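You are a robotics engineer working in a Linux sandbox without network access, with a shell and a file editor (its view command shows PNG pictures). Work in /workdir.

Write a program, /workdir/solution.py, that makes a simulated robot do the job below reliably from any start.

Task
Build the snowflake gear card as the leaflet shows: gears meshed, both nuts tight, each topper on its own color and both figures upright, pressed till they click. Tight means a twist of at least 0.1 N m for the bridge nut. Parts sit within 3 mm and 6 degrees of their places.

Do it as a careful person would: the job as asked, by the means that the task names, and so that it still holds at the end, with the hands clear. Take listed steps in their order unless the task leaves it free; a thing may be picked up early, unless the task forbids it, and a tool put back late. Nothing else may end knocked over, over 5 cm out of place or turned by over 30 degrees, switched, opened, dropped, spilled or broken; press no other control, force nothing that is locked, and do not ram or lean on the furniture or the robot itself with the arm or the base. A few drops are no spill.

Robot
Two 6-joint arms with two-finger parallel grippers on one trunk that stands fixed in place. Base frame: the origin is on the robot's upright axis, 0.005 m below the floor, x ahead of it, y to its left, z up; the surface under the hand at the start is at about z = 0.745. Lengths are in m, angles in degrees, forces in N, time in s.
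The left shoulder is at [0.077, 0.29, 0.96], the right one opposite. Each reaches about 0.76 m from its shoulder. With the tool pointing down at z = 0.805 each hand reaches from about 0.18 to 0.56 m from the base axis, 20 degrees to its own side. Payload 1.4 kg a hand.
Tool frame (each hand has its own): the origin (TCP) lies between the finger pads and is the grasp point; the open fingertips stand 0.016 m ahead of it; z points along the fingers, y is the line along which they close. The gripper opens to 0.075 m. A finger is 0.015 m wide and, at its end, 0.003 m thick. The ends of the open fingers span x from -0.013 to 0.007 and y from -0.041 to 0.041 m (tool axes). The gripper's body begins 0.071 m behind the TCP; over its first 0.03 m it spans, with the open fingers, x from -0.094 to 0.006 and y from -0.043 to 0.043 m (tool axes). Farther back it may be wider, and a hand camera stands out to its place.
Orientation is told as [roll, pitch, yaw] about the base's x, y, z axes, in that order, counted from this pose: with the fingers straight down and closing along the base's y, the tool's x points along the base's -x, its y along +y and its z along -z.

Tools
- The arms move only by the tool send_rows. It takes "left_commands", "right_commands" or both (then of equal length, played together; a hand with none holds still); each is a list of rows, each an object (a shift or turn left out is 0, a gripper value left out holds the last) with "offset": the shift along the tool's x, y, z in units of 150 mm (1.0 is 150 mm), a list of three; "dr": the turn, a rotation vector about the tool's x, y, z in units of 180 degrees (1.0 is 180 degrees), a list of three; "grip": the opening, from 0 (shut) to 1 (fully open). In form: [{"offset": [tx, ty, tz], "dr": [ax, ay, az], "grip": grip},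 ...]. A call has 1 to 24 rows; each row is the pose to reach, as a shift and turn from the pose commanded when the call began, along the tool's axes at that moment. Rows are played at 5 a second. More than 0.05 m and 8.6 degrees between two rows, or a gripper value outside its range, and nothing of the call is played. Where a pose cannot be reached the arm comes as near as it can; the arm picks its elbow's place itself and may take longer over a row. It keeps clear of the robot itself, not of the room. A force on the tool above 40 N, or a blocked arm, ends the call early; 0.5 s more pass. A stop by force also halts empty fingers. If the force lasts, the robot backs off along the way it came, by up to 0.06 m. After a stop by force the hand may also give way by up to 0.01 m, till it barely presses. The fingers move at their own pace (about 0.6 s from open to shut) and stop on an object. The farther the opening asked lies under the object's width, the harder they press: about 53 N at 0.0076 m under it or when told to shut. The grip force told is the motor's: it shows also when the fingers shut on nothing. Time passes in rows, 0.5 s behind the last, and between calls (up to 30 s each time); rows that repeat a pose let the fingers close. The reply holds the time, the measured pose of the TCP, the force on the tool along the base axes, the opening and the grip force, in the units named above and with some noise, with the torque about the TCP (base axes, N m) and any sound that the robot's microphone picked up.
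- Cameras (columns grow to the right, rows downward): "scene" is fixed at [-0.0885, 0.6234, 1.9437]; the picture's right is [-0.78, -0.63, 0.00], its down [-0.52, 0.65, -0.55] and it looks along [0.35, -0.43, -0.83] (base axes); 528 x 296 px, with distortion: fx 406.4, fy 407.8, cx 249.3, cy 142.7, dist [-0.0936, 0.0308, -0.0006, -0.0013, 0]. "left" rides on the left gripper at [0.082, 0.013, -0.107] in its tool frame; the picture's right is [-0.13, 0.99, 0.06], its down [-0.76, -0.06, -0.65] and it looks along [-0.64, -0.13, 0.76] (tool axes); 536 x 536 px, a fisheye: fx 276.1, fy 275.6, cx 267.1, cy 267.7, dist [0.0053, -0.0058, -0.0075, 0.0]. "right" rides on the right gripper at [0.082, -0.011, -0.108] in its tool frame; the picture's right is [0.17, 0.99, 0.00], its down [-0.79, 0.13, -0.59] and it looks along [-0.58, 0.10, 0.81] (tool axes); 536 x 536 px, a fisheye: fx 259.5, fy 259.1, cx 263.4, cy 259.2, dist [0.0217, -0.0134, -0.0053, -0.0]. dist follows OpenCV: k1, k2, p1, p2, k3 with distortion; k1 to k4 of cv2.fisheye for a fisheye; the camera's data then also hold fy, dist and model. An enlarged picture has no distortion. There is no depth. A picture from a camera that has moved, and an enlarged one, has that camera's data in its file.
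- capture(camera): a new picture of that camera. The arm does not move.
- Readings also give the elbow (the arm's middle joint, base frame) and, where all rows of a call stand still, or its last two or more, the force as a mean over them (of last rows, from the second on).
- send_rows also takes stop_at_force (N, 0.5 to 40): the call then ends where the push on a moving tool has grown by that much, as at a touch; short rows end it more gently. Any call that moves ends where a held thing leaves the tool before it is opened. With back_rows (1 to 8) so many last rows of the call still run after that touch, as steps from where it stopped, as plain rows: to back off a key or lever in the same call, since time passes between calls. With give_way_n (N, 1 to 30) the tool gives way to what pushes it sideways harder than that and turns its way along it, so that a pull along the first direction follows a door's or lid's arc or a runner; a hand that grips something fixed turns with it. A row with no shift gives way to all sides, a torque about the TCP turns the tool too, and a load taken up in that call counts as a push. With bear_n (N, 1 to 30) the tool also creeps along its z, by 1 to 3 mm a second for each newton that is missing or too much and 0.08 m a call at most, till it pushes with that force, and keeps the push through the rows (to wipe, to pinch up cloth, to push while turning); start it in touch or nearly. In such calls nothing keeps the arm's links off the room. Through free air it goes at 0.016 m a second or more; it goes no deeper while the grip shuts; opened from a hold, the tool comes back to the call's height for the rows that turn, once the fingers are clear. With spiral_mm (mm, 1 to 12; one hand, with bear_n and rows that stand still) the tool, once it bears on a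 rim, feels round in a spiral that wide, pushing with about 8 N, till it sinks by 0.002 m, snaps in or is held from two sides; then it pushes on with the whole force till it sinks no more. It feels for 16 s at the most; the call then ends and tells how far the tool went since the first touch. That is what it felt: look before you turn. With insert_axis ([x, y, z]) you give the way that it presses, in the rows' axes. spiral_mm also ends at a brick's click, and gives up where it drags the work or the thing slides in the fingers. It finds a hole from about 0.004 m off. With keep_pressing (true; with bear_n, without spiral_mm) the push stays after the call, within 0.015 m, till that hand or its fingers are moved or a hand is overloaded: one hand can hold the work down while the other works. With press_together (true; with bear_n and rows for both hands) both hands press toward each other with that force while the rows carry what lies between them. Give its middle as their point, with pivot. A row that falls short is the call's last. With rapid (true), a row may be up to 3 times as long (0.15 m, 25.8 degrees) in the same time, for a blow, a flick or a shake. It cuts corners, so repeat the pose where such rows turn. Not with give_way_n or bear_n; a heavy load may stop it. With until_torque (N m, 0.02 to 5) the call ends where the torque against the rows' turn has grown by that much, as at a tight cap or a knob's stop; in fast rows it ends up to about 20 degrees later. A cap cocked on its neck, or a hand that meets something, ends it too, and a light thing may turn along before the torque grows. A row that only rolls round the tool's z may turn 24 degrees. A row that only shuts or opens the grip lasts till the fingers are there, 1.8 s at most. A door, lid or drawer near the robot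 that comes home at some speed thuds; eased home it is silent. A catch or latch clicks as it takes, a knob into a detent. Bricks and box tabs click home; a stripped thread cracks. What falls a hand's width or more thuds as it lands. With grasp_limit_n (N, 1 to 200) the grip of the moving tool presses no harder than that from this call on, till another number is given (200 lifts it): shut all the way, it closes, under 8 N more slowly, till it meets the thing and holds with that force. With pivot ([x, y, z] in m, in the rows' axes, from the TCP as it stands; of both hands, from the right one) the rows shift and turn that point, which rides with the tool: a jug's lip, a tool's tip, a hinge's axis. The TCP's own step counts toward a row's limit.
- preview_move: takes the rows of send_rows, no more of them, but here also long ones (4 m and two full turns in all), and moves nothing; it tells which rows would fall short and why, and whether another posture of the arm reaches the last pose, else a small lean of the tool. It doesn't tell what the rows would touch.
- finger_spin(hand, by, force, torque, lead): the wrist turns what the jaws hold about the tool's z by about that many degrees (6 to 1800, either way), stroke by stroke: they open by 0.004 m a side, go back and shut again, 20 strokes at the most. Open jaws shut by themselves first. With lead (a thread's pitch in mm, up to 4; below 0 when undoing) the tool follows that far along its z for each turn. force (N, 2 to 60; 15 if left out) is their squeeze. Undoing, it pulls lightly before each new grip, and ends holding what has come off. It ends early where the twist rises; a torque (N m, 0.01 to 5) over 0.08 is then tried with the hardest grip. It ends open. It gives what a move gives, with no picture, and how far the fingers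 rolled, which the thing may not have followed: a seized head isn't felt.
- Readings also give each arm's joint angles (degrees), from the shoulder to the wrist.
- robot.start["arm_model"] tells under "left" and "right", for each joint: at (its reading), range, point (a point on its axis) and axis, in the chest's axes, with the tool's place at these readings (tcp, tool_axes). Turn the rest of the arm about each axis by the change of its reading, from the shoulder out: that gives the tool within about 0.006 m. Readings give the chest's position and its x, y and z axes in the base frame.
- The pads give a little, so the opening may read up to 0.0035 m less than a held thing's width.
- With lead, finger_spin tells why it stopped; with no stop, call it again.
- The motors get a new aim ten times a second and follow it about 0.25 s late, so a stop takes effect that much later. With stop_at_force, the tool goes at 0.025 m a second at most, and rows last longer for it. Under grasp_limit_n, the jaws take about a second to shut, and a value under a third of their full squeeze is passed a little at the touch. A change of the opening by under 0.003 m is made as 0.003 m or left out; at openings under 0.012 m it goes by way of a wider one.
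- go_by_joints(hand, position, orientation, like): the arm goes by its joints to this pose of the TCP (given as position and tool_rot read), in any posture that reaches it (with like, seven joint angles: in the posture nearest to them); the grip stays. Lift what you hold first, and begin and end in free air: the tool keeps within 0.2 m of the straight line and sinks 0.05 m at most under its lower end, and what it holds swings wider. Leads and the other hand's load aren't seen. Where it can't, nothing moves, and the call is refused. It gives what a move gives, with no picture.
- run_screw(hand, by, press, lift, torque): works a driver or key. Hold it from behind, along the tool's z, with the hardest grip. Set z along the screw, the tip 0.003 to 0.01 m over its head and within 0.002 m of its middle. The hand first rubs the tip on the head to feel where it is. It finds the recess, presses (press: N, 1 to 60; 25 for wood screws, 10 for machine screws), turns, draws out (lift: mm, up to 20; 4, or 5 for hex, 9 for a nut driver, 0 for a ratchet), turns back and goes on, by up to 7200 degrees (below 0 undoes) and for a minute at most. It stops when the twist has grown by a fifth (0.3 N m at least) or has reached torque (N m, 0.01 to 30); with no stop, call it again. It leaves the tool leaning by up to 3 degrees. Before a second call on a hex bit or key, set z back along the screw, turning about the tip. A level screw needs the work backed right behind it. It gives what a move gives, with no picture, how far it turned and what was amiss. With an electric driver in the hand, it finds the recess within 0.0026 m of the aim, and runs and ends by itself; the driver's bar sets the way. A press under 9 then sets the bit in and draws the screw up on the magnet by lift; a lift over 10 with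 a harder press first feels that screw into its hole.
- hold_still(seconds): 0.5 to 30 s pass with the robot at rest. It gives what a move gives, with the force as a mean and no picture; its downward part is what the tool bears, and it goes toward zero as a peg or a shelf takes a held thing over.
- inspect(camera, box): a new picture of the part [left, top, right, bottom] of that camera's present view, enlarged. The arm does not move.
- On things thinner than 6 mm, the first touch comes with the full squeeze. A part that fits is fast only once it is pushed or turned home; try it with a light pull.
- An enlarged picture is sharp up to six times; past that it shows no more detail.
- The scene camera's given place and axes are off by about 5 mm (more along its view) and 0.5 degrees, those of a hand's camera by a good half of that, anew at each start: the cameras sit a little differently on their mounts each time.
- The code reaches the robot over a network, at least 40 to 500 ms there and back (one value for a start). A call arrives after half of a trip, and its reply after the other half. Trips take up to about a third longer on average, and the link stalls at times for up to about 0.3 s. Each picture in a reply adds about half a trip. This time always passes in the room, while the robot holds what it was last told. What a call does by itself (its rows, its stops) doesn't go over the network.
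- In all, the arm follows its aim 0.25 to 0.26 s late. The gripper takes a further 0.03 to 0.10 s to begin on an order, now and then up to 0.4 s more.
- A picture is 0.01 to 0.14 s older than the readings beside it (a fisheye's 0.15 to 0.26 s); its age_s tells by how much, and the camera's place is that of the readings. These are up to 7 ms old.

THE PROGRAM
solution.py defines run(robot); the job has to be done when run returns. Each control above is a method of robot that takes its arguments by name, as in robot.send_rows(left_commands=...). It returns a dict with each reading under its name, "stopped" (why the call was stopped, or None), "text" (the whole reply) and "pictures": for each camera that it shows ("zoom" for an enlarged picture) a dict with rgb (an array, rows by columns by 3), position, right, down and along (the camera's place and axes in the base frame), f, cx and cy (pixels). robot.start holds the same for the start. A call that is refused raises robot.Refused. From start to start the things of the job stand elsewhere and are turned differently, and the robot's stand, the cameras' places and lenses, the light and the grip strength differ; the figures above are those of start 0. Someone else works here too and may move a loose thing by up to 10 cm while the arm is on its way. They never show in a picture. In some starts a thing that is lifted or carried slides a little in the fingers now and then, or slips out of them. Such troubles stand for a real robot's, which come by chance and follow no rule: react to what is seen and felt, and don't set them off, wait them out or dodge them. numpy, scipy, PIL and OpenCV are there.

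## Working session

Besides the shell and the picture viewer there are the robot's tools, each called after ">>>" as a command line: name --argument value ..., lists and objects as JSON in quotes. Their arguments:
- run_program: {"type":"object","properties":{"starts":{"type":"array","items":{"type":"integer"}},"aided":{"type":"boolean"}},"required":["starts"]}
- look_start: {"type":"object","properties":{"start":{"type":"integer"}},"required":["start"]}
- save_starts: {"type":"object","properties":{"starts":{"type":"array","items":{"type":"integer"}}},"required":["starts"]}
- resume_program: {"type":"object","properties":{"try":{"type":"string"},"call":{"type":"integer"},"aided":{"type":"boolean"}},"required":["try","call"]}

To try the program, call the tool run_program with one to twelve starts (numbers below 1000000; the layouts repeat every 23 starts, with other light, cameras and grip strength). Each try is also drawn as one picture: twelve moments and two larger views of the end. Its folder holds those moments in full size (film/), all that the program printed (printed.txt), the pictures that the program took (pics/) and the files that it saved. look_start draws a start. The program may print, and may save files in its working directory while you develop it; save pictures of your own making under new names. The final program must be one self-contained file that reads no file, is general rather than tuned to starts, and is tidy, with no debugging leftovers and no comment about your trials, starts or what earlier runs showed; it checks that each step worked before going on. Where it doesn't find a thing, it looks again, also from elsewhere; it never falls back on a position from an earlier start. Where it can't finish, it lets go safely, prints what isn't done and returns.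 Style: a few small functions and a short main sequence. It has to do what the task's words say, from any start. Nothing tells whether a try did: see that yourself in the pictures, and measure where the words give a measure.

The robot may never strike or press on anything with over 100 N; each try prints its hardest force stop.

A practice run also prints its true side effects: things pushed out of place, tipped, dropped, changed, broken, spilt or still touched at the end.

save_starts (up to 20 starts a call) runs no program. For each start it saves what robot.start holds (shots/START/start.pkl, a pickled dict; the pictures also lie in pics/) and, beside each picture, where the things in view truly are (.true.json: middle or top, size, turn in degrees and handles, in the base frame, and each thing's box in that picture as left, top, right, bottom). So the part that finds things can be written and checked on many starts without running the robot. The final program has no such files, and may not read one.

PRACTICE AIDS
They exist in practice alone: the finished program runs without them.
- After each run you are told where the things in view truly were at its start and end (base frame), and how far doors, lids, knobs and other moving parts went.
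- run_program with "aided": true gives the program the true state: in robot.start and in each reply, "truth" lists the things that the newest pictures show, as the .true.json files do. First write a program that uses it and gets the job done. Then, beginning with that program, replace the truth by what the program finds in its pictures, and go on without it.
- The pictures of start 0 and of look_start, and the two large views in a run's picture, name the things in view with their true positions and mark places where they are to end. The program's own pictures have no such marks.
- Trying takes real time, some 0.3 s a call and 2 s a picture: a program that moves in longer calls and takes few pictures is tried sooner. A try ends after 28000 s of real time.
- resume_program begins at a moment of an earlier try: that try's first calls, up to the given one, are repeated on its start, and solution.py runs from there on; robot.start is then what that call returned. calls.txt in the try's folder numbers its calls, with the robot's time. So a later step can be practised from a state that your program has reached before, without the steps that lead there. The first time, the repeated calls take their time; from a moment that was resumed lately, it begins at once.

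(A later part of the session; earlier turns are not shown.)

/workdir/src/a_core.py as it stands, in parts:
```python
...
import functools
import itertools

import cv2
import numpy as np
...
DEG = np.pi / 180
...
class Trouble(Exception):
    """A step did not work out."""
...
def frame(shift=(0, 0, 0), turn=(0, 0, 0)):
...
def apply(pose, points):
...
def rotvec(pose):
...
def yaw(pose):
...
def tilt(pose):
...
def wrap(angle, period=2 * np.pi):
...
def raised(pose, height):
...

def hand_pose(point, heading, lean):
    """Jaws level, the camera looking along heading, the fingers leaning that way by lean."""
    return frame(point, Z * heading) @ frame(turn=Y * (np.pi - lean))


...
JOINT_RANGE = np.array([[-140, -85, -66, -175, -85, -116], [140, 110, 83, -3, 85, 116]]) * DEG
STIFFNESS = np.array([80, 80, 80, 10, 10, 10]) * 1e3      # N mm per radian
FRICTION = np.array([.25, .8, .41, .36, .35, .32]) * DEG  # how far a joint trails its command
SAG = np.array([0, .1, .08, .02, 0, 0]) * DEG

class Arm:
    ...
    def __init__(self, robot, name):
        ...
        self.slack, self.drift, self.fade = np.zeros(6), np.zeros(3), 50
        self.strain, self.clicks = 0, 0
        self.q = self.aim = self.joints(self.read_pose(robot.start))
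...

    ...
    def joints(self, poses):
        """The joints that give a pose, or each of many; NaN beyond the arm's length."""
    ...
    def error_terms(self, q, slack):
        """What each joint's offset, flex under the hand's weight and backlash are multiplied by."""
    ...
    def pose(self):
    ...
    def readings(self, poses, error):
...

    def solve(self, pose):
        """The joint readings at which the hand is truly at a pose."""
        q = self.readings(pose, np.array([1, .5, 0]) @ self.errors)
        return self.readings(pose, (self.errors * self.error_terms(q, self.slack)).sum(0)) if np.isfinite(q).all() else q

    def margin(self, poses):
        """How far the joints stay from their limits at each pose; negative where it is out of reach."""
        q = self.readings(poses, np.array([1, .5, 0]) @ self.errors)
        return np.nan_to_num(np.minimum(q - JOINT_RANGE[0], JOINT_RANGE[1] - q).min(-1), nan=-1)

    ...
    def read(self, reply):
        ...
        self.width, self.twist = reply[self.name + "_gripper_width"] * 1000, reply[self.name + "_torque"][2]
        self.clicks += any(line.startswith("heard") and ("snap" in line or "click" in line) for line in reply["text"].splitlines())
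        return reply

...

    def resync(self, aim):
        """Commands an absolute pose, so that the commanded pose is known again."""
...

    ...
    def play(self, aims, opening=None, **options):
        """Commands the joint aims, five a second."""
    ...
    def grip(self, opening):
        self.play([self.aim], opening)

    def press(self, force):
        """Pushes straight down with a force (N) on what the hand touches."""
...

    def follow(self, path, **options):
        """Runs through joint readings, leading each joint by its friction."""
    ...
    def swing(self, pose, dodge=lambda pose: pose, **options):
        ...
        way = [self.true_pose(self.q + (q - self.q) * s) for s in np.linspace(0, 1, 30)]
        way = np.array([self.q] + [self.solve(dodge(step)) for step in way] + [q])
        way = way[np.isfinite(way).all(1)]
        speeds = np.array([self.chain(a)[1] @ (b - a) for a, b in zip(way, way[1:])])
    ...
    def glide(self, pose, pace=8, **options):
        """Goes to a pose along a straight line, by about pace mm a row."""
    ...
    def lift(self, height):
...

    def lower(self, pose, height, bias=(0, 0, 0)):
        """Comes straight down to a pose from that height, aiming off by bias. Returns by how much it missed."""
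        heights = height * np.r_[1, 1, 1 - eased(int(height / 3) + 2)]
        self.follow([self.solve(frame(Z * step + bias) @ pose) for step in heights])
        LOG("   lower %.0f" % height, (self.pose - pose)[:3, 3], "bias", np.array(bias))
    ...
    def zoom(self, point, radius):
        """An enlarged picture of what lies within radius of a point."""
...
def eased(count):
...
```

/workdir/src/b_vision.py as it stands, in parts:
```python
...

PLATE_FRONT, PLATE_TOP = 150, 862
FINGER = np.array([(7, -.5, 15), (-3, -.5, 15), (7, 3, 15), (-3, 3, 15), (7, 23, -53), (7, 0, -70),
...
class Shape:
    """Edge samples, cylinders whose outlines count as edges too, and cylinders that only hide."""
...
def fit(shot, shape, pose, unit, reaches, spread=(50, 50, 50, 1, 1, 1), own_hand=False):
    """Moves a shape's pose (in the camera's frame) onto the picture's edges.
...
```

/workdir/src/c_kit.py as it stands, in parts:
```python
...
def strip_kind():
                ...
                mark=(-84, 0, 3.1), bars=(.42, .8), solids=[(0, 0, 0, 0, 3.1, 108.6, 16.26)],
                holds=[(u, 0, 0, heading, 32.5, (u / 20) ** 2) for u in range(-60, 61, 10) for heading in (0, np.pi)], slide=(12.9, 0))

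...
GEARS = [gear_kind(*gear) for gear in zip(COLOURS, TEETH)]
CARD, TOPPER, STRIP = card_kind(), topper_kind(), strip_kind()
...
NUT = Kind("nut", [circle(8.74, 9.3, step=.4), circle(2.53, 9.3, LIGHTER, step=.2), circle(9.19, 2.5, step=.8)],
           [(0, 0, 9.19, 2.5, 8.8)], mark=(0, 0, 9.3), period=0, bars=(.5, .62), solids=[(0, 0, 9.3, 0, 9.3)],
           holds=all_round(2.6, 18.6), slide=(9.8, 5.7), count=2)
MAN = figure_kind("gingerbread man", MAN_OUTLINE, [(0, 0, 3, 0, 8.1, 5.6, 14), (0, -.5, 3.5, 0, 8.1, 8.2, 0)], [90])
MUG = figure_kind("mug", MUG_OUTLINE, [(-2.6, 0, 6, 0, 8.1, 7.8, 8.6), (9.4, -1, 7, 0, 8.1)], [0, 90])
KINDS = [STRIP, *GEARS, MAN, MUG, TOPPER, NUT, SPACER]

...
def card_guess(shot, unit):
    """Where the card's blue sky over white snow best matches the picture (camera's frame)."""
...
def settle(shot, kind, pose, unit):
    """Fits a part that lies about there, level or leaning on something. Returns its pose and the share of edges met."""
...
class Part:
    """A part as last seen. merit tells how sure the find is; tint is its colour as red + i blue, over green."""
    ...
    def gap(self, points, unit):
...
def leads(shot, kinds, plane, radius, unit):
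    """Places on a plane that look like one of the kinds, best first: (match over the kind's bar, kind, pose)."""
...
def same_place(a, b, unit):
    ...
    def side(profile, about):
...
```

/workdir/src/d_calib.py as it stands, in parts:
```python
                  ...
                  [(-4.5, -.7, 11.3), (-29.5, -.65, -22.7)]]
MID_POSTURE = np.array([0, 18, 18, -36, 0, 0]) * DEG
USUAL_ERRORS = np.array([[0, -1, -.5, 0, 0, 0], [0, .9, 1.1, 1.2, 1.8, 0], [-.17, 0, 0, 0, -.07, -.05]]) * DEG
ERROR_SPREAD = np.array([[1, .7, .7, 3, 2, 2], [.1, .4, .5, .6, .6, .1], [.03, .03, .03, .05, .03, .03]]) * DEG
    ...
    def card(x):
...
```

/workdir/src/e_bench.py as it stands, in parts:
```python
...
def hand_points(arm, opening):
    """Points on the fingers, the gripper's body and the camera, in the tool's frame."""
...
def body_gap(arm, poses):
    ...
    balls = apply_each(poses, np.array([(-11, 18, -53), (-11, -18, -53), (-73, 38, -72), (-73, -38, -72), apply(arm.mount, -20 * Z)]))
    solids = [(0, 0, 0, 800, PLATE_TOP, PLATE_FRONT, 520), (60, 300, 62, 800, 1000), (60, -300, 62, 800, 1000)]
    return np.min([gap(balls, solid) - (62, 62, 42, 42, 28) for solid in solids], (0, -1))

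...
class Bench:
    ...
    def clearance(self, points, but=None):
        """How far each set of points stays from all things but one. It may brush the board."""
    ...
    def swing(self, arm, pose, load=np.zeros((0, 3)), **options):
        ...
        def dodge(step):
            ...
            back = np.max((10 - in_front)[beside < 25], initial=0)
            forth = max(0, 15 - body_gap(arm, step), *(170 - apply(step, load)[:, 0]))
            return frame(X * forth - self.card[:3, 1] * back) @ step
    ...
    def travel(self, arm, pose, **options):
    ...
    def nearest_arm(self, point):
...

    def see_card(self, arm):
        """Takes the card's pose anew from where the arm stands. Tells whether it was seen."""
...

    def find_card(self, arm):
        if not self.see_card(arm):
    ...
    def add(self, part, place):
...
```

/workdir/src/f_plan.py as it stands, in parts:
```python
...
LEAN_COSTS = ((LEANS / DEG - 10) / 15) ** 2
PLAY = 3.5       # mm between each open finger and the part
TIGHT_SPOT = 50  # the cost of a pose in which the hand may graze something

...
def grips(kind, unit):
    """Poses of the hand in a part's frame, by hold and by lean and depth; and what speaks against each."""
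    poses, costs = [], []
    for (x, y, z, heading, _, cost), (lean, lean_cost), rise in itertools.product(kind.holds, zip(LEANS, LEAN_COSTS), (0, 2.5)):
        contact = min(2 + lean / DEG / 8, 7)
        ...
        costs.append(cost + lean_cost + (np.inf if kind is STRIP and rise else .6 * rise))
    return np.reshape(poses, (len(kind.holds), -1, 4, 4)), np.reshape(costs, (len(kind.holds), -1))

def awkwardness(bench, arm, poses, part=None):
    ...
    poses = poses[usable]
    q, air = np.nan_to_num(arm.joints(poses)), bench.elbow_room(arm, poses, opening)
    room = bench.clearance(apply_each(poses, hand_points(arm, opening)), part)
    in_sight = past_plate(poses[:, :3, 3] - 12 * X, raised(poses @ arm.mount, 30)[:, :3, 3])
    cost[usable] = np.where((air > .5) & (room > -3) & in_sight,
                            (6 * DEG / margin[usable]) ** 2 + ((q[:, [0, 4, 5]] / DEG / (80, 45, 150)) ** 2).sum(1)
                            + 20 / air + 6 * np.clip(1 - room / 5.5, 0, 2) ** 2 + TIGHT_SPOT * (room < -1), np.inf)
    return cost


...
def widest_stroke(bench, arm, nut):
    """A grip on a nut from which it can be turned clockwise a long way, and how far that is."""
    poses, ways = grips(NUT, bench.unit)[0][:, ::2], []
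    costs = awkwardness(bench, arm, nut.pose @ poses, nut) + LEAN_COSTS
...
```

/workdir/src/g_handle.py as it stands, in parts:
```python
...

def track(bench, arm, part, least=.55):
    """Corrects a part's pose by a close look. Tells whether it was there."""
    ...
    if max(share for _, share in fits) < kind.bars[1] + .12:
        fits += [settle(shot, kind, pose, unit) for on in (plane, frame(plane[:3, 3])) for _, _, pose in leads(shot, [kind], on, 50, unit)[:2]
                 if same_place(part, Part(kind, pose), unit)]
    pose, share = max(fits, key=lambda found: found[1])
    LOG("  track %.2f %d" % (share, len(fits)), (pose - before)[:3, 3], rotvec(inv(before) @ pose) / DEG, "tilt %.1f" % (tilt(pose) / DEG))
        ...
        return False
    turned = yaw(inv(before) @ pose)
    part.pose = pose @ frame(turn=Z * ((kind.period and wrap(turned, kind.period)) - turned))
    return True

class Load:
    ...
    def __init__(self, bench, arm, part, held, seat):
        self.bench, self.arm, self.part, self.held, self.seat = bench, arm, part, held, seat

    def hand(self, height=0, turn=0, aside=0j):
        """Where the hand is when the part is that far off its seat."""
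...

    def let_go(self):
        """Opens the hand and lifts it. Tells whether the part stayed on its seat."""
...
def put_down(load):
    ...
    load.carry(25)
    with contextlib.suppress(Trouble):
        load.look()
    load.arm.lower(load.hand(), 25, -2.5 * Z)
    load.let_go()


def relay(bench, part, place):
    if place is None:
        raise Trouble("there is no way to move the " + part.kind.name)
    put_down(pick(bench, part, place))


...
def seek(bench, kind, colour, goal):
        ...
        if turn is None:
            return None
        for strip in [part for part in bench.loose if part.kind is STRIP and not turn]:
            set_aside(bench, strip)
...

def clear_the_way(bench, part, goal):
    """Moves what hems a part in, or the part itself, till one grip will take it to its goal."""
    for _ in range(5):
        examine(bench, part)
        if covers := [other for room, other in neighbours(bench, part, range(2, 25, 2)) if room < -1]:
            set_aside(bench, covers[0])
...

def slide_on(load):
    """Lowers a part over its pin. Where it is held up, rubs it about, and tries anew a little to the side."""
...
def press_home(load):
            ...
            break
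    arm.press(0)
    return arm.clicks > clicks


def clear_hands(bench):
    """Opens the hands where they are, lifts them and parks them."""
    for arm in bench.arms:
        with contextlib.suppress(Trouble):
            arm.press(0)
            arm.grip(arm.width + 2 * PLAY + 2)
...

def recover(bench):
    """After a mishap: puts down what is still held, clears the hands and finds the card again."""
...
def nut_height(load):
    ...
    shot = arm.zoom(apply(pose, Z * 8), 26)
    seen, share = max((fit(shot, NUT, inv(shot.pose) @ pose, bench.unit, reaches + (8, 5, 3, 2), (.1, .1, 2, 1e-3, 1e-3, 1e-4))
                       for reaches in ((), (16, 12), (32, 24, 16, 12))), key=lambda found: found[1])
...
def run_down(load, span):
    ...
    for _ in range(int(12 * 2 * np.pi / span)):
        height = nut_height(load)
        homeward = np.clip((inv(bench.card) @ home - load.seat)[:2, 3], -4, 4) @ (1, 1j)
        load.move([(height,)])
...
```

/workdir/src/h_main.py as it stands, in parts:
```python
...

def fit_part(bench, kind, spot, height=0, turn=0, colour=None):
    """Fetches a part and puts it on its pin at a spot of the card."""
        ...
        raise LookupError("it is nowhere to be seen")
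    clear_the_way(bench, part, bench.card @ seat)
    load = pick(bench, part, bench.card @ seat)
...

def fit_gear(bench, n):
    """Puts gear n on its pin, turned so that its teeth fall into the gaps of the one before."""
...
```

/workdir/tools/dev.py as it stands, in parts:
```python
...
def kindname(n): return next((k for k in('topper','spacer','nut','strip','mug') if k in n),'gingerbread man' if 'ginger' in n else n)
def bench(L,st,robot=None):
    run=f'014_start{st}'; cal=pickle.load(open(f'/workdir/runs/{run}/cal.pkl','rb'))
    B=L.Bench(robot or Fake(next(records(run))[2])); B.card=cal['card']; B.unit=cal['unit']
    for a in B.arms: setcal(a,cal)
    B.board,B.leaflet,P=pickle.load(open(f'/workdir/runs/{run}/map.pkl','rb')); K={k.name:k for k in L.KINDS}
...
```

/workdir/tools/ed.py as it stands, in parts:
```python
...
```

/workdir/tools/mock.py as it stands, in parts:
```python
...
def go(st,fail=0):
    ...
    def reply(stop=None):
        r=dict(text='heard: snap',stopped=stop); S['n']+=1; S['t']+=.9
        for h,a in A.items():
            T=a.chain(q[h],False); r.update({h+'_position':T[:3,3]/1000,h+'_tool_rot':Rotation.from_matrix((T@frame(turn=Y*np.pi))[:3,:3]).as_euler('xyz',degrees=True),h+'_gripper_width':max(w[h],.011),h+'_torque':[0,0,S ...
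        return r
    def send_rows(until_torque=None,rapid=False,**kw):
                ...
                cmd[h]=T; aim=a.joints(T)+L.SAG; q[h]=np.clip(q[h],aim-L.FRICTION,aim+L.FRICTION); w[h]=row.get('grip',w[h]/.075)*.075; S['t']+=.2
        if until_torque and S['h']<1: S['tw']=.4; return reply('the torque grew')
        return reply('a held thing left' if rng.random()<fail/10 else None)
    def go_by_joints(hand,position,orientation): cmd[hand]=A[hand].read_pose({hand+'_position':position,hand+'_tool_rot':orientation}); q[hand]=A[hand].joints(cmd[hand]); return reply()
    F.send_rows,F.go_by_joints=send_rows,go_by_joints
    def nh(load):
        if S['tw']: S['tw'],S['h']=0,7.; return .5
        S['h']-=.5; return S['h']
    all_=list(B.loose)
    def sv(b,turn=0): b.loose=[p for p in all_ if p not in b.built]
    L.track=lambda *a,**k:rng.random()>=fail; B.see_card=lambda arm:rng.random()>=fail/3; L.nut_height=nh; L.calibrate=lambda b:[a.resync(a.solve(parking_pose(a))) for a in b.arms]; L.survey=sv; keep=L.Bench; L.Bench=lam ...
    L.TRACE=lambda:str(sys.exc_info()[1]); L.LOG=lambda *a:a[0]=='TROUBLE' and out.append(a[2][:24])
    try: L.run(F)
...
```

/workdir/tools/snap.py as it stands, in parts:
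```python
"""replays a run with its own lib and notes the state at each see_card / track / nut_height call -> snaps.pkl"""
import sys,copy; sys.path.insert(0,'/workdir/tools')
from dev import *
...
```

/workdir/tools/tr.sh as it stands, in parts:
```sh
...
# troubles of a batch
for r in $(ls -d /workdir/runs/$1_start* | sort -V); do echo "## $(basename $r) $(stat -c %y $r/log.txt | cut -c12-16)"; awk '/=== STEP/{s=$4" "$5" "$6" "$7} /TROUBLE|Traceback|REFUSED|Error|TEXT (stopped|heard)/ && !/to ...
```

```bash
cd /workdir && cat > /tmp/e1.py <<'E'
import sys; sys.path.insert(0,'/workdir/tools')
from ed import *
sub(A,"FRICTION = np.array([.25, .8, .41, .36, .35, .32]) * DEG  # how","FRICTION = np.array([.19, .98, .46, .43, .3, .26]) * DEG  # how")
sub(A,"SAG = np.array([0, .1, .08, .02, 0, 0])","SAG = np.array([0, .19, .06, .06, 0, 0])")
sub(A,'''    def solve(self, pose):
        """The joint readings at which the hand is truly at a pose."""
        q = self.readings(pose, np.array([1, .5, 0]) @ self.errors)
''','''    def solve_roughly(self, poses):
        return self.readings(poses, (self.errors * self.error_terms(MID_POSTURE, np.zeros(6))).sum(0))

    def solve(self, pose):
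        """The joint readings at which the hand is truly at a pose."""
        q = self.solve_roughly(pose)
''')
sub(A,"        q = self.readings(poses, np.array([1, .5, 0]) @ self.errors)\n","        q = self.solve_roughly(poses)\n")
sub(D,"MID_POSTURE = np.array([0, 18, 18, -36, 0, 0]) * DEG\n","")
sub(A,"STIFFNESS = ","MID_POSTURE = np.array([0, 18, 18, -36, 0, 0]) * DEG\nSTIFFNESS = ")
cut(A,'''        self.clicks += any(line''','''    def resync''','''        return reply

    def call(self, control, **arguments):
        try:
            reply = getattr(self.robot, control)(**arguments)
        except self.robot.Refused as refusal:
            raise Trouble(refusal) from None
        self.clicks += bool(re.search("^heard.*(snap|click)", reply["text"], re.MULTILINE))
        return reply

''')
sub(A,"import itertools\n","import itertools\nimport re\n")
sub(A,'''        self.play([self.aim], opening)
''','''        with contextlib.suppress(Trouble):
            return self.play([self.aim], opening)
        self.play([self.aim], opening)
''')
sub(A,'''        way = np.array([self.q] + [self.solve(dodge(step)) for step in way] + [q])
''','''        way = np.vstack([self.q, np.clip([self.solve(dodge(step)) for step in way], *JOINT_RANGE), q])
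''')
sub(A,"def lower(self, pose, height, bias=(0, 0, 0)):","def lower(self, pose, height, bias=(0, 0, 0), **options):")
sub(A,"@ pose) for step in heights])","@ pose) for step in heights], **options)")
sub(A,'''def hand_pose(point, heading, lean):
    """Jaws level, the camera looking along heading, the fingers leaning that way by lean."""
    return frame(point, Z * heading) @ frame(turn=Y * (np.pi - lean))''','''def hand_pose(point, heading, lean, roll=0):
    """The camera looks along heading; the fingers lean that way by lean, and sideways by roll."""
    return frame(point, Z * heading) @ frame(turn=X * roll) @ frame(turn=Y * (np.pi - lean))''')
sub(B,"PLATE_FRONT, PLATE_TOP = 150, 862","PLATE_FRONT, PLATE_TOP = 166, 862")
sub(E,"PLATE_TOP, PLATE_FRONT, 520)","PLATE_TOP, PLATE_FRONT - 16, 520)")
sub(E,"(62, 62, 42, 42, 28)","(62, 62, 42, 42, 38)")
sub(E,"*(170 - apply(step, load)[:, 0])","*(PLATE_FRONT + 10 - apply(step, load)[:, 0])")
sub(C,"holds=[(u, 0, 0, heading, 32.5","holds=[(u, 0, -3, heading, 32.5")
cut(E,"    def see_card(self, arm):","    def find_card",'''    def card_in_view(self, shot):
        """The card's edges that no part hides in a picture."""
        if self.load:
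            self.load.part.pose = self.load.arm.pose @ self.load.held
        points = apply(self.card, CARD.edges[:, None, :3] * self.unit)
        rays = points + (shot.pose[:3, 3] - points) * np.linspace(0, .8, 50)[:, None] ** 2
        hidden = np.zeros(len(points), bool)
        for part in [*self.loose, *self.built]:
            close = norm(rays - part.pose[:3, 3], axis=2).min(1) < (part.kind.radius + part.kind.height) * self.unit
            hidden[close] |= part.gap(rays[close], self.unit).min(1) < 2
        return Shape([CARD.edges[~hidden]])

    def see_card(self, arm):
        """Takes the card's pose anew from where the arm stands. Tells whether it was seen."""
        shot, fits = arm.look(), []
        edges = self.card_in_view(shot)
        for reaches, known in (((6,), True), ((24, 16, 12, 8), True), ((24, 16, 12, 8), False)):
            guess = inv(shot.pose) @ self.card if known else card_guess(shot, self.unit)
            fits.append(fit(shot, edges, guess, self.unit, reaches + (4, 2, 2), (9, 9, 3, .02, .02, .1)))
            if fits[-1][1] > .9:
                break
        seen, share = max(fits, key=lambda found: found[1])
        LOG("  card %.2f %d" % (share, len(fits)), (inv(self.card) @ shot.pose @ seen)[:3, 3], "tilt %.1f" % (tilt(shot.pose @ seen) / DEG))
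        if share > .65:
            self.card = shot.pose @ seen
            for part, place in self.built.items():
                part.pose = self.card @ place
        return share > .65

''')
cut(F,"    for (x, y, z, heading, _, cost), (lean","    return np.reshape(poses",'''    fussy = 2.5 if kind is STRIP else 1
    for (x, y, z, heading, _, cost), (lean, lean_cost), (rise, roll) in itertools.product(kind.holds, zip(LEANS, LEAN_COSTS), EVASIONS):
        contact = min(2 + lean / DEG / 8, 7)
        corner = max((edge - contact) * np.sin(lean) for edge in (-3, 7))
        poses.append(hand_pose((x * unit, y * unit, z * unit + corner + rise), heading, lean, roll * DEG) @ frame((-contact, 0, -15)))
        costs.append(cost + fussy * (lean_cost + .6 * rise + 2.5 * abs(roll)))
''')
sub(F,"by hold and by lean and depth;","by hold and by lean and evasion;")
sub(F,"PLAY = 3.5  ","EVASIONS = [(0, 0), (2.5, 0), (2.5, 8), (2.5, -8)]  # mm higher, degrees of roll\nPLAY = 3.5  ")
sub(F,"[0][:, ::2], []","[0][:, ::len(EVASIONS)], []")
sub(F,"q, air = np.nan_to_num(arm.joints(poses)), bench","q, air = arm.solve_roughly(poses) / DEG, bench")
cut(F,"    cost[usable] = np.where","    return cost\n",'''    posture = (6 * DEG / margin[usable]) ** 2 + ((q[:, [0, 4, 5]] / (80, 45, 150)) ** 2).sum(1) + (np.minimum(q[:, 2] + 25, 0) / 12) ** 2
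    crowding = 20 / air + 6 * np.clip(1 - room / 5.5, 0, 2) ** 2 + TIGHT_SPOT * (room < -1)
    cost[usable] = np.where((air > .5) & (room > -3) & in_sight, posture + crowding, np.inf)
''')
E
python /tmp/e1.py && cat > /tmp/c2.py <<'E'
import sys; sys.path.insert(0,'/workdir/tools')
from snap import *
L=load(); from lib import *
for st in sys.argv[1:]:
    run=f'032_start{st}'; old={}; o=[]; L.LOG=lambda *a:o.append(a); res=[]
    for n,l in loglines(run):
        if l.startswith('card'): old[n]=max(old.get(n,0),float(l.split()[1]))
    t=time.time()
    for s,B,arm,_ in snaps(L,run,lambda s:s['what']=='card' and 280<s['n']<730):
        B.see_card(arm); res.append((s['n'],old[s['n']],float(o[-1][0].split()[1]),int(o[-1][0].split()[2])))
    res=np.array(res); print(st,len(res),'%.2fs'%((time.time()-t)/len(res)),'old',np.percentile(res[:,1],[0,10,50]),'new',np.percentile(res[:,2],[0,10,50]),[(int(r[0]),r[2].item()) for r in res if r[2]<.8][:12])
E
(python /tmp/c2.py 0 2 3 5 7 >/tmp/o1 2>&1 & python /tmp/c2.py 1 6 8 9 11 > /tmp/o2 2>&1; wait); cat /tmp/o1 /tmp/o2
```

```text
0 50 0.04s old [0.54 0.73 0.91] new [0.92 0.94 0.99] []
2 53 0.05s old [0.37 0.6  0.81] new [0.97 0.97 0.99] []
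3 17 0.09s old [0.6  0.61 0.78] new [0.83 0.94 0.98] []
5 54 0.10s old [0.68 0.74 0.88] new [0.84 0.87 0.98] []
7 55 0.05s old [0.51 0.75 0.91] new [0.92 0.93 0.98] []
1 54 0.05s old [0.81 0.86 0.91] new [0.94 0.98 0.99] []
6 61 0.05s old [0.54 0.61 0.86] new [0.95 0.96 0.97] []
8 58 0.06s old [0.64 0.89 0.91] new [0.9  0.91 0.99] []
9 51 0.06s old [0.76 0.87 0.92] new [0.95 0.96 0.99] []
11 44 0.05s old [0.7  0.88 0.91] new [0.94 0.97 0.99] []
```

```bash
cd /workdir && cat > /tmp/e2.py <<'E'
import sys; sys.path.insert(0,'/workdir/tools')
from ed import *
sub(C,"KINDS = [STRIP,","SNAPPING = [TOPPER, MAN, MUG]\nKINDS = [STRIP,")
cut(G,"        fits += [settle(shot","    pose, share = max(fits",'''        hints = [pose for on in (plane, frame(plane[:3, 3])) for _, _, pose in leads(shot, [kind], on, 50, unit)[:2]]
        fits += [found for found in (settle(shot, kind, pose, unit) for pose in hints) if same_place(part, Part(kind, found[0]), unit)]
''')
sub(G,'''        self.bench, self.arm, self.part, self.held, self.seat = bench, arm, part, held, seat
''','''        self.bench, self.arm, self.part, self.held, self.seat = bench, arm, part, held, seat
        self.arm.clicked = False
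''')
sub(A,"self.strain, self.clicks = 0, 0","self.strain, self.clicked = 0, False")
sub(A,"self.clicks += bool(","self.clicked |= bool(")
cut(G,"    def let_go(self):","def relay(",'''    def lift(self):
        self.arm.lift(30)
        self.look()

    def let_go(self):
        """Opens the hand. Tells whether the part is then seen between the fingers."""
        self.part.pose, self.bench.load = self.arm.pose @ self.held, None
        self.arm.grip(self.arm.width + 2 * PLAY + 2)
        return track(self.bench, self.arm, self.part)


def on_pin(bench, part, goal):
    """Whether a part is well down on the pin at its goal."""
    x, y, z = (part.pose - goal)[:3, 3]
    return np.hypot(x, y) < 6 and z < part.kind.slide.mean() * bench.unit


def sight(bench, arm, part):
    """Looks at a loose part. If it is no longer there, forgets it and looks around that place."""
    if not track(bench, arm, part):
        bench.loose.remove(part)
        point = np.r_[apply(part.pose, part.kind.mark * bench.unit)[:2], bench.card[2, 3] + 2]
        bench.overlook(arm, point, 300)
        bench.learn(bench.spot(arm.zoom(point, 120), point, 150))
        raise Trouble("the part is not where it was")


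def examine(bench, part):
    arm = bench.nearest_arm(part.pose[:3, 3])
    bench.overlook(arm, part.pose[:3, 3], 210, lean=10 * DEG, ahead=15 * DEG)
    if Part(CARD, bench.card).gap(part.pose[:3, 3], bench.unit) < 40:
        bench.see_card(arm)
    sight(bench, arm, part)


def take(bench, part, goal):
    """Grips a part in a way that suits its goal."""
    cost, arm, grip, width = best_grip(bench, part, goal)
    LOG("PICK", part.kind.name, part.colour, "%.1f" % cost, arm.name, "lean %.0f roll %.0f" % (np.arcsin(-grip[2, 0]) / DEG, grip[2, 1] / DEG), part.pose[:3, 3])
    if cost == np.inf:
        raise Trouble("the part cannot be taken")
    above, snug = (part.kind.height - part.kind.holds[0, 2]) * bench.unit + 9, width + 2 * PLAY
    roomy = snug + 2 * np.clip(bench.clearance(apply(part.pose @ grip, hand_points(arm, snug + 8)), part) - 1, 0, 4)
    bench.travel(arm, raised(part.pose @ grip, above + 14), opening=roomy + 20)
    sight(bench, arm, part)
    arm.glide(raised(part.pose @ grip, above), opening=roomy)
    bias = np.zeros(3)
    for opening in (roomy, snug, snug - 2, snug - 3):
        miss = arm.lower(part.pose @ grip, above, bias, opening=opening)
        if norm(miss / (2.5, 2.5, 1.5)) < 1:
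            break
        bias -= .6 * np.clip(miss, -3, 3)
    arm.grip(0)
    LOG("  gripped %.1f of %.1f" % (arm.width, width), (arm.pose - part.pose @ grip)[:3, 3])
    if abs(arm.width + PAD_GIVE - width) > 4:
        raise Trouble("the fingers missed the part")
    bench.load = Load(bench, arm, part, inv(arm.pose) @ part.pose, inv(bench.card) @ goal)
    return bench.load


def put_down(load):
    """Sets a held part down at a free place."""
    load.carry(25)
    with contextlib.suppress(Trouble):
        load.look()
    load.arm.lower(load.hand(), 25, -2 * Z)
    load.let_go()
    load.arm.lift(40)


''')
sub(F,"TIGHT_SPOT = 50 ","PAD_GIVE = 1.7   # mm by which the opening reads less than a held part's width\nTIGHT_SPOT = 50 ")
sub(G,"    put_down(pick(bench, part, place))\n","    load = take(bench, part, place)\n    load.lift()\n    put_down(load)\n")
sub(G,'''def clear_the_way(bench, part, goal):
    """Moves what hems a part in, or the part itself, till one grip will take it to its goal."""
    for _ in range(5):
        examine(bench, part)
''','''def clear_the_way(bench, part, seat):
    """Moves what hems a part in, or the part itself, till one grip will take it to its seat."""
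    for _ in range(5):
        examine(bench, part)
        if on_pin(bench, part, goal := bench.card @ seat):
            return
''')
cut(G,"def slide_on(load):","def clear_hands",'''def press_home(load, most):
    """Presses a part harder and harder, by that many newtons at the most, till it clicks. Tells whether it did."""
    for force in range(8, min(most, 36) + 1, 7):
        if load.arm.clicked:
            break
        with contextlib.suppress(Stopped):
            load.arm.press(force)
        LOG("   press", force, load.arm.clicked)
    load.arm.relax()
    return load.arm.clicked


def rub(load, height, middle, heading):
    """Rubs a part about, and turns it to and fro, on what holds it up."""
    kind, share = load.part.kind, np.arange(1, 23) / 22
    twist = kind.period / 2 if kind in GEARS else 1 * DEG if kind.period > np.pi else 3 * DEG
    sweeps = 4 * np.sin(4 * np.pi * share) * np.exp(1j * (np.pi * share + heading))
    load.move(zip(itertools.repeat(height - 5), twist * np.sin(2 * np.pi * share), middle + sweeps))


def slide_on(load):
    """Lowers a part over its pin. Where it is held up, rubs it about, and tries anew a little to the side."""
    (height, foot), bias = load.part.kind.slide * load.bench.unit, 0j

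    def down():
        return load.offset()[0] < foot + 1.5

    def home(force):
        return press_home(load, force) if load.part.kind in SNAPPING else down()

    for attempt in range(12):
        aim, top = .35 * attempt ** .5 * np.exp(2.4j * attempt), max(height, foot + 4) + 6
        load.arm.glide(load.hand(top, 0, aim + bias), 5)
        load.bench.find_card(load.arm)
        load.look()
        caught = down()                                   # the card has come up with the part
        load.move([(top + (foot - 1 - top) * share, 0, aim + bias) for share in np.r_[0, 0, eased(int((top - foot) / 2) + 3)]])
        height, _, aside = load.offset()
        if home(36 if caught else 8) or caught:
            LOG("  ON after", attempt, caught)
            return
        rub(load, height, aim, attempt)
        height, bias = load.offset()[0], .7 * bias + .35 * (aim - aside)
        if home(15 + 7 * attempt):
            LOG("  ON after", attempt, "rubbed")
            return
    raise Trouble("the part does not go on")


''')
sub(A,'''    def follow(self''','''    def relax(self):
        if np.any(self.strain):
            self.press(0)

    def follow(self''')
sub(G,'''            arm.press(0)
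            arm.grip(arm.width''','''            arm.relax()
            arm.grip(arm.width''')
cut(G,"def recover(bench):","    for arm in bench.arms:\n        with contextlib.suppress(Trouble):\n            bench.travel(arm, overview",'''def unload(load):
    """Gets rid of a part that is still held: leaves it on its pin if it is there, or else puts it down."""
    bench, part = load.bench, load.part
    part.pose = load.arm.pose @ load.held
    if load.arm.clicked and part.kind in SNAPPING:
        bench.add(part, load.seat)
    elif load.arm.width > 3 and not on_pin(bench, part, bench.card @ load.seat):
        places = free_places(bench, part)
        for place in places[awkwardness(bench, load.arm, places @ inv(load.held), part).argsort()[:9:2]]:
            with contextlib.suppress(Trouble):
                load.seat = inv(bench.card) @ place
                load.arm.lift(30 * (load.offset()[0] < 50))
                return put_down(load)


def recover(bench):
    """After a mishap: empties and clears the hands, and finds the card again."""
    if bench.load:
        unload(bench.load)
    clear_hands(bench)
''')
sub(G,'''        height = nut_height(load)
        homeward''','''        if not np.any(arm.partner.strain):
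            arm.partner.press(HOLDING_FORCE)
        height = nut_height(load)
        homeward''')
sub(G,"(.1, .1, 2, 1e-3, 1e-3, 1e-4)","(.3, .3, 2, 1e-3, 1e-3, 1e-4)")
cut(H,"    clear_the_way(bench, part, bench.card @ seat)","def fit_gear",'''    clear_the_way(bench, part, seat)
    load = take(bench, part, bench.card @ seat)
    if on_pin(bench, part, bench.card @ seat):
        load.seat = seat @ frame(turn=Z * unseen_turn(kind, inv(bench.card @ seat) @ part.pose))
    else:
        load.lift()
        load.carry(kind.slide[0] * bench.unit + 20)
    bench.find_card(load.arm)
    load.look()
    slide_on(load)
    leave(load)


def leave(load):
    """Lets go of a part on its pin, and checks that it sits right."""
    bench, part = load.bench, load.part
    seen = load.let_go() and bench.see_card(load.arm)
    seat = raised(load.seat, part.kind.slide[1] * bench.unit * (part.kind is NUT))
    off = inv(bench.card @ seat) @ part.pose
    LOG("  FREE", seen, off[:3, 3], rotvec(off) / DEG)
    if load.arm.clicked or seen and norm(off[:3, 3]) < 3 and tilt(off) < 5 * DEG:
        bench.add(part, seat @ frame(turn=Z * yaw(off)))
    load.arm.lift(40)
    if part not in bench.built:
        raise Trouble("the part does not sit right")


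''')
sub(G,'''    turned = yaw(inv(before) @ pose)
    part.pose = pose @ frame(turn=Z * ((kind.period and wrap(turned, kind.period)) - turned))
''','''    part.pose = pose @ frame(turn=-Z * unseen_turn(kind, inv(before) @ pose))
''')
sub(G,"def track(bench",'''def unseen_turn(kind, pose):
    """The share of a pose's turn after which a part of that kind looks the same."""
    return yaw(pose) - (kind.period and wrap(yaw(pose), kind.period))


def track(bench''')
E
python /tmp/e2.py; for s in 0 1 2 5 7 8 9 10 11; do awk '/=== STEP/{s=$5" "$6} /FREE/&&s~/nut|strip/{print s,$0}' runs/032_start$s/log.txt | sed -E 's/ +/ /g' | cut -c1-90; done; grep -h "  nut " runs/032_start*/log.txt | awk '{print $3}' | sort -n | head -12 | tr '\n' ' '
```

```text
bridge strip 305|533 FREE True [ 0.09 0.73 -1.11] [-0.58 -0.01 0.14]
left nut 327|579 FREE True [ 0.34 -0.58 -0.93] [-0.13 0.03 -0.15]
left nut 357|639 FREE True [-0.39 -1.65 -1.87] [-0.33 0.14 -0.18]
left nut 389|708 FREE True [1.64 2.9 1.62] [-0.16 -0.1 -0.07]
left nut 419|761 FREE True [ 1.88 -0.56 7.17] [-0.3 -0.2 -0.24]
right nut 557|976 FREE True [-0.44 -0.73 7.52] [-0.38 0.38 0.01]
bridge strip 352|703 FREE True [ 0.12 -0.87 -0.44] [-1.49 -0.04 -0.03]
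left nut 375|749 FREE True [ 0.46 -1.06 5.63] [-0.68 -0.19 -0.11]
right nut 499|964 FREE True [-0.04 0.31 5.17] [-0.03 -0.39 -0.24]
bridge strip 298|516 FREE True [-2.07 0.32 -0.26] [ 0.37 -0.22 -0.03]
left nut 333|587 FREE False [8.52 5.36 8.84] [ 1.59 -1.66 -0.69]
left nut 428|757 FREE True [ 3.68 -2.17 1.54] [-0.58 0.03 0.07]
left nut 457|813 FREE True [1.59 0.32 3.36] [ 0.08 -0.8 0.18]
left nut 488|872 FREE True [2.11 1.37 6.01] [-0.27 -0.27 -0.04]
bridge strip 301|528 FREE True [ 0.24 -0.52 -0.33] [-0.61 -0.08 0.1 ]
left nut 324|575 FREE True [-0.06 1.21 7.53] [ 0.51 0.41 -0.21]
right nut 462|797 FREE True [-0.41 -0.54 6.97] [ 0.19 -0.21 -0.04]
bridge strip 333|601 FREE True [ 7.04 0.81 -0.29] [ 0.51 -0.19 0.08]
bridge strip 364|656 FREE True [-0.08 0.31 -0.49] [-0.29 -0.02 -0.35]
left nut 384|688 FREE True [0.2 1.45 7.99] [ 0.15 -0.29 -0.19]
right nut 550|966 FREE True [-0.94 -1.39 7.72] [-0.78 0.06 -0.25]
bridge strip 310|614 FREE True [-0.58 0.92 -0.34] [ 0.41 -0.1 0.03]
left nut 334|670 FREE True [-1.32 -0.49 4.59] [-0.64 -0.02 -0.04]
left nut 403|820 FREE True [0.94 0.84 6.68] [-0.05 -0.08 0.16]
right nut 566|1117 FREE True [-1.12 1.69 8.23] [-0.56 0.3 -0.47]
bridge strip 334|684 FREE True [-0.28 -0.61 -0.49] [0.04 0.07 0.03]
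left nut 358|740 FREE True [-0.63 -0.2 6.66] [-0.01 0.17 -0.09]
right nut 517|1026 FREE True [-1.53 -0.2 6.47] [-0.13 0.44 -0.36]
bridge strip 492|907 FREE True [ 0.49 0.83 -0.92] [ 0.64 -0.11 -0.03]
bridge strip 532|981 FREE True [ 0.7 0.7 -0.96] [ 0.47 -0.2 -0.05]
bridge strip 561|1038 FREE True [ 0.97 0.97 -0.67] [ 0.3 -0.18 0.06]
bridge strip 590|1096 FREE True [-0.24 0.77 -1.01] [ 0.33 -0.19 0.04]
bridge strip 620|1150 FREE True [-0.32 -0.96 -1.31] [-0.14 0.14 -0.02]
left nut 643|1198 FREE True [-0.5 0.39 6.32] [-0.12 -0.31 0.03]
right nut 787|1429 FREE True [-0.49 -0.79 4.82] [-0.34 0.08 -0.01]
bridge strip 418|838 FREE True [-4.99 -0.04 0.45] [-0.61 0.01 -0.11]
bridge strip 440|882 FREE True [0.6 1.53 0.06] [ 0.7 -0.02 -0.28]
left nut 463|934 FREE True [ 0.01 -0.22 5.68] [-0.16 -0.21 -0.26]
right nut 592|1161 FREE True [-0.55 0.08 5.89] [ 0.14 -0.02 0.2 ]
0.20 0.50 0.51 0.52 0.52 0.53 0.53 0.53 0.53 0.54 0.54 0.54 
```

```bash
cd /workdir && cat > /tmp/e3.py <<'E'
import sys; sys.path.insert(0,'/workdir/tools')
from ed import *
cut(H,"def fit_part(","def fit_gear",'''def accept(bench, part, seat):
    """Counts a part as fitted if it sits right on its pin; a nut may stand high yet. Tells whether it does."""
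    off = inv(bench.card @ seat) @ part.pose
    right = on_pin(bench, part, bench.card @ seat) and tilt(off) < 5 * DEG and (part.kind is NUT or norm(off[:3, 3]) < 3)
    if right:
        bench.add(part, seat @ frame(Z * off[2, 3], Z * yaw(off)))
    return right


def fit_part(bench, kind, spot, height=0, turn=0, colour=None):
    """Fetches a part and puts it on its pin at a spot of the card."""
    seat = frame(np.array([*spot, height]) * bench.unit, Z * turn)
    if any(part.kind is kind and norm((place - seat)[:2, 3]) < 5 for part, place in bench.built.items()):
        return
    part = seek(bench, kind, colour, bench.card @ seat)
    clear_the_way(bench, part, seat)
    if kind not in SNAPPING and accept(bench, part, seat):
        return
    load = fetch(bench, part, seat)
    slide_on(load)
    if kind in SNAPPING and load.arm.clicked:
        bench.add(part, load.seat)
    seen = load.let_go() and bench.see_card(load.arm)
    LOG("  FREE", seen, (inv(bench.card @ load.seat) @ part.pose)[:3, 3], rotvec(inv(bench.card @ load.seat) @ part.pose) / DEG)
    load.arm.lift(40)
    if not (part in bench.built or seen and accept(bench, part, seat)):
        raise Trouble("the part does not sit right")


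''')
sub(G,"def press_home(",'''def fetch(bench, part, seat):
    """Takes a part and carries it over its pin, unless it is on that already."""
    load = take(bench, part, bench.card @ seat)
    if on_pin(bench, part, bench.card @ seat):
        load.seat = seat @ frame(turn=Z * unseen_turn(part.kind, inv(bench.card @ seat) @ part.pose))
    else:
        load.lift()
        load.carry(part.kind.slide[0] * bench.unit + 20)
        bench.find_card(load.arm)
        load.look()
    return load


def press_home(''')
sub(G,'''            return None
        for strip''','''            raise LookupError(f"the {kind.name} is nowhere to be seen")
        for strip''')
sub(G,'''    (height, foot), bias = load.part.kind.slide * load.bench.unit, 0j
''','''    tip, foot = load.part.kind.slide * load.bench.unit
    height, bias = min(tip, load.offset()[0]), 0j
''')
E
python /tmp/e3.py; sed -i 's/B.see_card=lambda arm/B.spot=lambda *a:[]; L.Arm.zoom=lambda *a:None; B.see_card=lambda arm/; s/max(w\[h\],.011)/max(w[h],S.get("w",11)\/1000)/' tools/mock.py; python - <<'E'
import sys; sys.path.insert(0,'/workdir/tools')
from ed import *
sub('tools/mock.py',"    all_=list(B.loose)\n","    all_=list(B.loose)\n    def bg(*a): r=best_grip(*a); S['w']=r[3]-1.7; return r\n    L.best_grip=bg\n")
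sub('tools/mock.py',"text='heard: snap'","text='heard: snap' if any(np.any(a.strain) for a in B.arms) else ''")
E
(time python tools/mock.py 0 0 4 > /tmp/o1 2>&1; python tools/mock.py .05 1 2 >> /tmp/o1 2>&1) & python /tmp/p2.py 0 1 2 3 4 5 6 7 8 9 10 11 12 2>&1 | sed -E 's/ \| (STROKE|HOLD) ([0-9.]+|inf) [^|]*/ \1 \2/g' | cut -c1-420; wait; cat /tmp/o1
```

```text
Traceback (most recent call last):
  File "/tmp/p2.py", line 5, in <module>
    B=bench(L,st); u=B.unit; t0=time.time(); o=[]; L.LOG=lambda *a:o.append(' '.join(map(str,a)))
  File "/workdir/tools/dev.py", line 84, in bench
    run=f'014_start{st}'; cal=pickle.load(open(f'/workdir/runs/{run}/cal.pkl','rb'))
                                          ~~~~^^^^^^^^^^^^^^^^^^^^^^^^^^^^^^^^^^^^^
FileNotFoundError: [Errno 2] No such file or directory: '/workdir/runs/014_start0/cal.pkl'
Traceback (most recent call last):
  File "/workdir/tools/mock.py", line 34, in <module>
    for s in sys.argv[2:]: go(int(s),float(sys.argv[1]))
                           ~~^^^^^^^^^^^^^^^^^^^^^^^^^^^
  File "/workdir/tools/mock.py", line 6, in go
    B=bench(L,st); F=B.robot; A={a.name:a for a in B.arms}; cmd={h:a.chain(a.aim,False) for h,a in A.items()}; q={h:a.q for h,a in A.items()}; w={h:.075 for h in A}; S=dict(t=0,n=0,h=7.,tw=0); rng=np.random.default_rng(st); out=[]
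  File "/workdir/tools/dev.py", line 84, in bench
    run=f'014_start{st}'; cal=pickle.load(open(f'/workdir/runs/{run}/cal.pkl','rb'))
                                          ~~~~^^^^^^^^^^^^^^^^^^^^^^^^^^^^^^^^^^^^^
FileNotFoundError: [Errno 2] No such file or directory: '/workdir/runs/014_start0/cal.pkl'
The card is built.
1 {'t': 1548.8000000001507, 'n': 588, 'h': 7.0, 'tw': 0, 'w': np.float64(38.2427950326564)} ['the part is not in the h', 'the card is not to be se', 'the part does not sit ri', 'the part is not where it', 'the part is not where it', 'the part does not sit ri', 'a held thing left', 'the part is not where it', 'a held thing left', 'the part is not in the h', 'a held thing left', 'the part is not in the h']
The card is built.
2 {'t': 1364.1000000001109, 'n': 543, 'h': 7.0, 'tw': 0, 'w': np.float64(37.09335439748843)} ['the part does not sit ri', 'the part is not where it', 'the part is not in the h', 'the part is not in the h', 'the part does not sit ri', 'the part is not in the h', 'a held thing left', 'the part is not where it']
real	0m0.809s
user	0m0.756s
sys	0m0.069s
```

```bash
cd /workdir && python - <<'E'
import sys; sys.path.insert(0,'/workdir/tools')
from ed import *
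sub('tools/dev.py',"def bench(L,st,robot=None):\n","def bench(L,st,robot=None):\n    fs=sorted(glob.glob(f'/workdir/runs/0[3-9]*_start{st}/state_*.pkl'),key=lambda f:(-int(f.split('/')[3][:3]),int(f.split('_')[-1][:-4])))\n    if fs and st!=12: return undump(L,fs[0])[0]\n")
E
(time python tools/mock.py 0 0 4 > /tmp/o1 2>&1; python tools/mock.py .08 3 10 >> /tmp/o1 2>&1) & python /tmp/p2.py 0 1 2 3 4 5 6 7 8 9 10 11 12 2>&1 | sed -E 's/ \| (STROKE|HOLD) ([0-9.]+|inf) [^|]*/ \1 \2/g' | cut -c1-420; wait; cut -c1-400 /tmp/o1
```

```text
0 [491.  53.] 16s nut 7 l35 STROKE 6.6| HOLD 6.3 [122.91 -48.59  15.81] room 94 STROKE 7.3| HOLD 6.2 [-122.91  -48.59   15.81] room 93 | gingerbread man 8 r40
1 [464. -21.] 32s strip 15 r-5 relay 27 (13s) from [ 261. -196.] STROKE 6.8| HOLD 6.6 [110.56 -42.01  15.47] room 68 STROKE 6.7| HOLD 6.8 [-111.41  -43.49   15.81] room 67
2 [537. -20.] 26s strip 17 r-15 relay 26 (15s) from [ 396. -201.] STROKE 12.7| HOLD 6.1 [107.52 -42.09  15.81] room 100 STROKE 10.8| HOLD 6.6 [-106.67  -42.21   15.81] room 72 | greentopper 7 l45
3 [547.   8.] 17s teal gear 8 l45 | strip inf l-45 relay 41 (4s) from [391.  -7.] | nut 16 r45 relay 3 (3s) from [ 470. -319.] STROKE 11.5| HOLD 4.9 [ 60.73 -49.37  16.04] room 75 STROKE 14.8| HOLD 5.0 [-60.73 -49.37  16.04] room 67 | tealtopper 36 r44 relay 40 (1s) from [ 720. -295.] | greentopper 11 r45
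4 [507.  -1.] 14s red gear 1 l15 UNDER ['mug'] | pink gear 30 l44 relay 33 (1s) from [725. 322.] | strip 10 l-5 STROKE 6.7| HOLD 6.3 [119.61 -47.2   15.81] room 88 STROKE 6.9| HOLD 6.4 [-119.61  -47.2    15.81] room 83 | redtopper 11 r35
5 [493. -11.] 15s spacer 7 r0 STROKE 6.8| HOLD 6.4 [113.1  -43.08  15.47] room 78 STROKE 6.8| HOLD 6.5 [-113.95  -44.56   15.81] room 77 | tealtopper 8 r45
6 [539.  17.] 16s strip 17 l35 relay 28 (3s) from [399.  13.] STROKE 11.0| HOLD 6.2 [124.64 -49.79  15.81] room 109 STROKE 13.9| HOLD 4.6 [-62.75 -49.68  15.81] room 76 | mug 27 l-30 relay 3 (3s) from [385. 330.]
7 [496.  67.] 19s blue gear 8 l45 | strip 38 l-25 relay 44 (5s) from [ 405. -227.] STROKE 6.8| HOLD 6.6 [118.59 -46.52  15.81] room 77 STROKE 10.2| HOLD 4.6 [-60.07 -45.2   15.47] room 73 | greentopper 8 r40 | MISSING gingerbread man
8 [417.  62.] 16s strip 9 l0 STROKE 6.4| HOLD 6.7 [120.47 -46.19  15.47] room 81 STROKE 6.7| HOLD 6.3 [-120.47  -46.19   15.47] room 92 | gingerbread man 8 r-20 | mug 14 l5 relay 3 (2s) from [245. 370.]
9 [481.  10.] 17s strip 8 l-5 STROKE 7.1| HOLD 7.3 [108.7  -42.34  15.81] room 58 STROKE 6.9| HOLD 6.9 [-107.84  -40.86   15.47] room 62 | gingerbread man 18 r30 relay 5 (6s) from [ 272. -327.]
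10 [546. -19.] 16s pink gear 10 l45 | teal gear 7 l45 | strip 22 r-20 relay 29 (2s) from [328. -62.] STROKE 11.6| HOLD 6.2 [112.49 -44.66  15.81] room 82 STROKE 10.3| HOLD 6.2 [-112.49  -44.66   15.81] room 95 | MISSING topper | yellowtopper 7 l45 | gingerbread man 17 r25 relay 3 (6s) from [ 380. -339.] | mug 10 l40
11 [418.  45.] 24s spacer 9 r-25 | strip inf l-45 relay 44 (11s) from [222. -36.] STROKE 6.8| HOLD 7.0 [112.51 -43.95  15.81] room 71 STROKE 6.9| HOLD 6.4 [-111.65  -42.47   15.47] room 80 | MISSING gingerbread man
12 [430. -92.] 13s yellow gear 8 r-15 | spacer 7 r45 STROKE 8.5| HOLD 6.4 [115.06 -43.91  15.47] room 83 STROKE 6.7| HOLD 6.8 [-115.06  -43.91   15.47] room 71 | pinktopper 7 r-15 | gingerbread man 9 r-10 | mug 9 l40
The card is built.
0 {'t': 1074.8000000000636, 'n': 428, 'h': 7.0, 'tw': 0, 'w': np.float64(42.68575873128515)} []
The card is built.
4 {'t': 1103.300000000067, 'n': 435, 'h': 7.0, 'tw': 0, 'w': np.float64(37.080945492087544)} []
The card is built.
3 {'t': 1737.9000000001795, 'n': 691, 'h': 7.0, 'tw': 0, 'w': np.float64(37.6830885292245)} ['a held thing left', 'the part is not where it', 'the part does not sit ri', 'the part is not in the h', 'the part is not in the h', 'the part is not in the h', 'a held thing left', 'a held thing left', 'a held thing left', 'the card is not to be se', 'the card is not to be se', 'the part is not where it',
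Stopped: the topper is nowhere to be seen. Not done: pink topper, blue topper, yellow topper, green topper, red topper, gingerbread man, mug.
10 {'t': 1139.7000000000714, 'n': 459, 'h': 7.0, 'tw': 0, 'w': np.float64(24.621005367475426)} ['the part is not where it', 'the part is not in the h', 'the part is not where it', 'the part is not where it', 'the part is not in the h', 'a held thing left', 'the card is not to be se', 'a held thing left', 'a held thing left']
real	1m10.339s
user	1m5.921s
sys	0m0.691s
```

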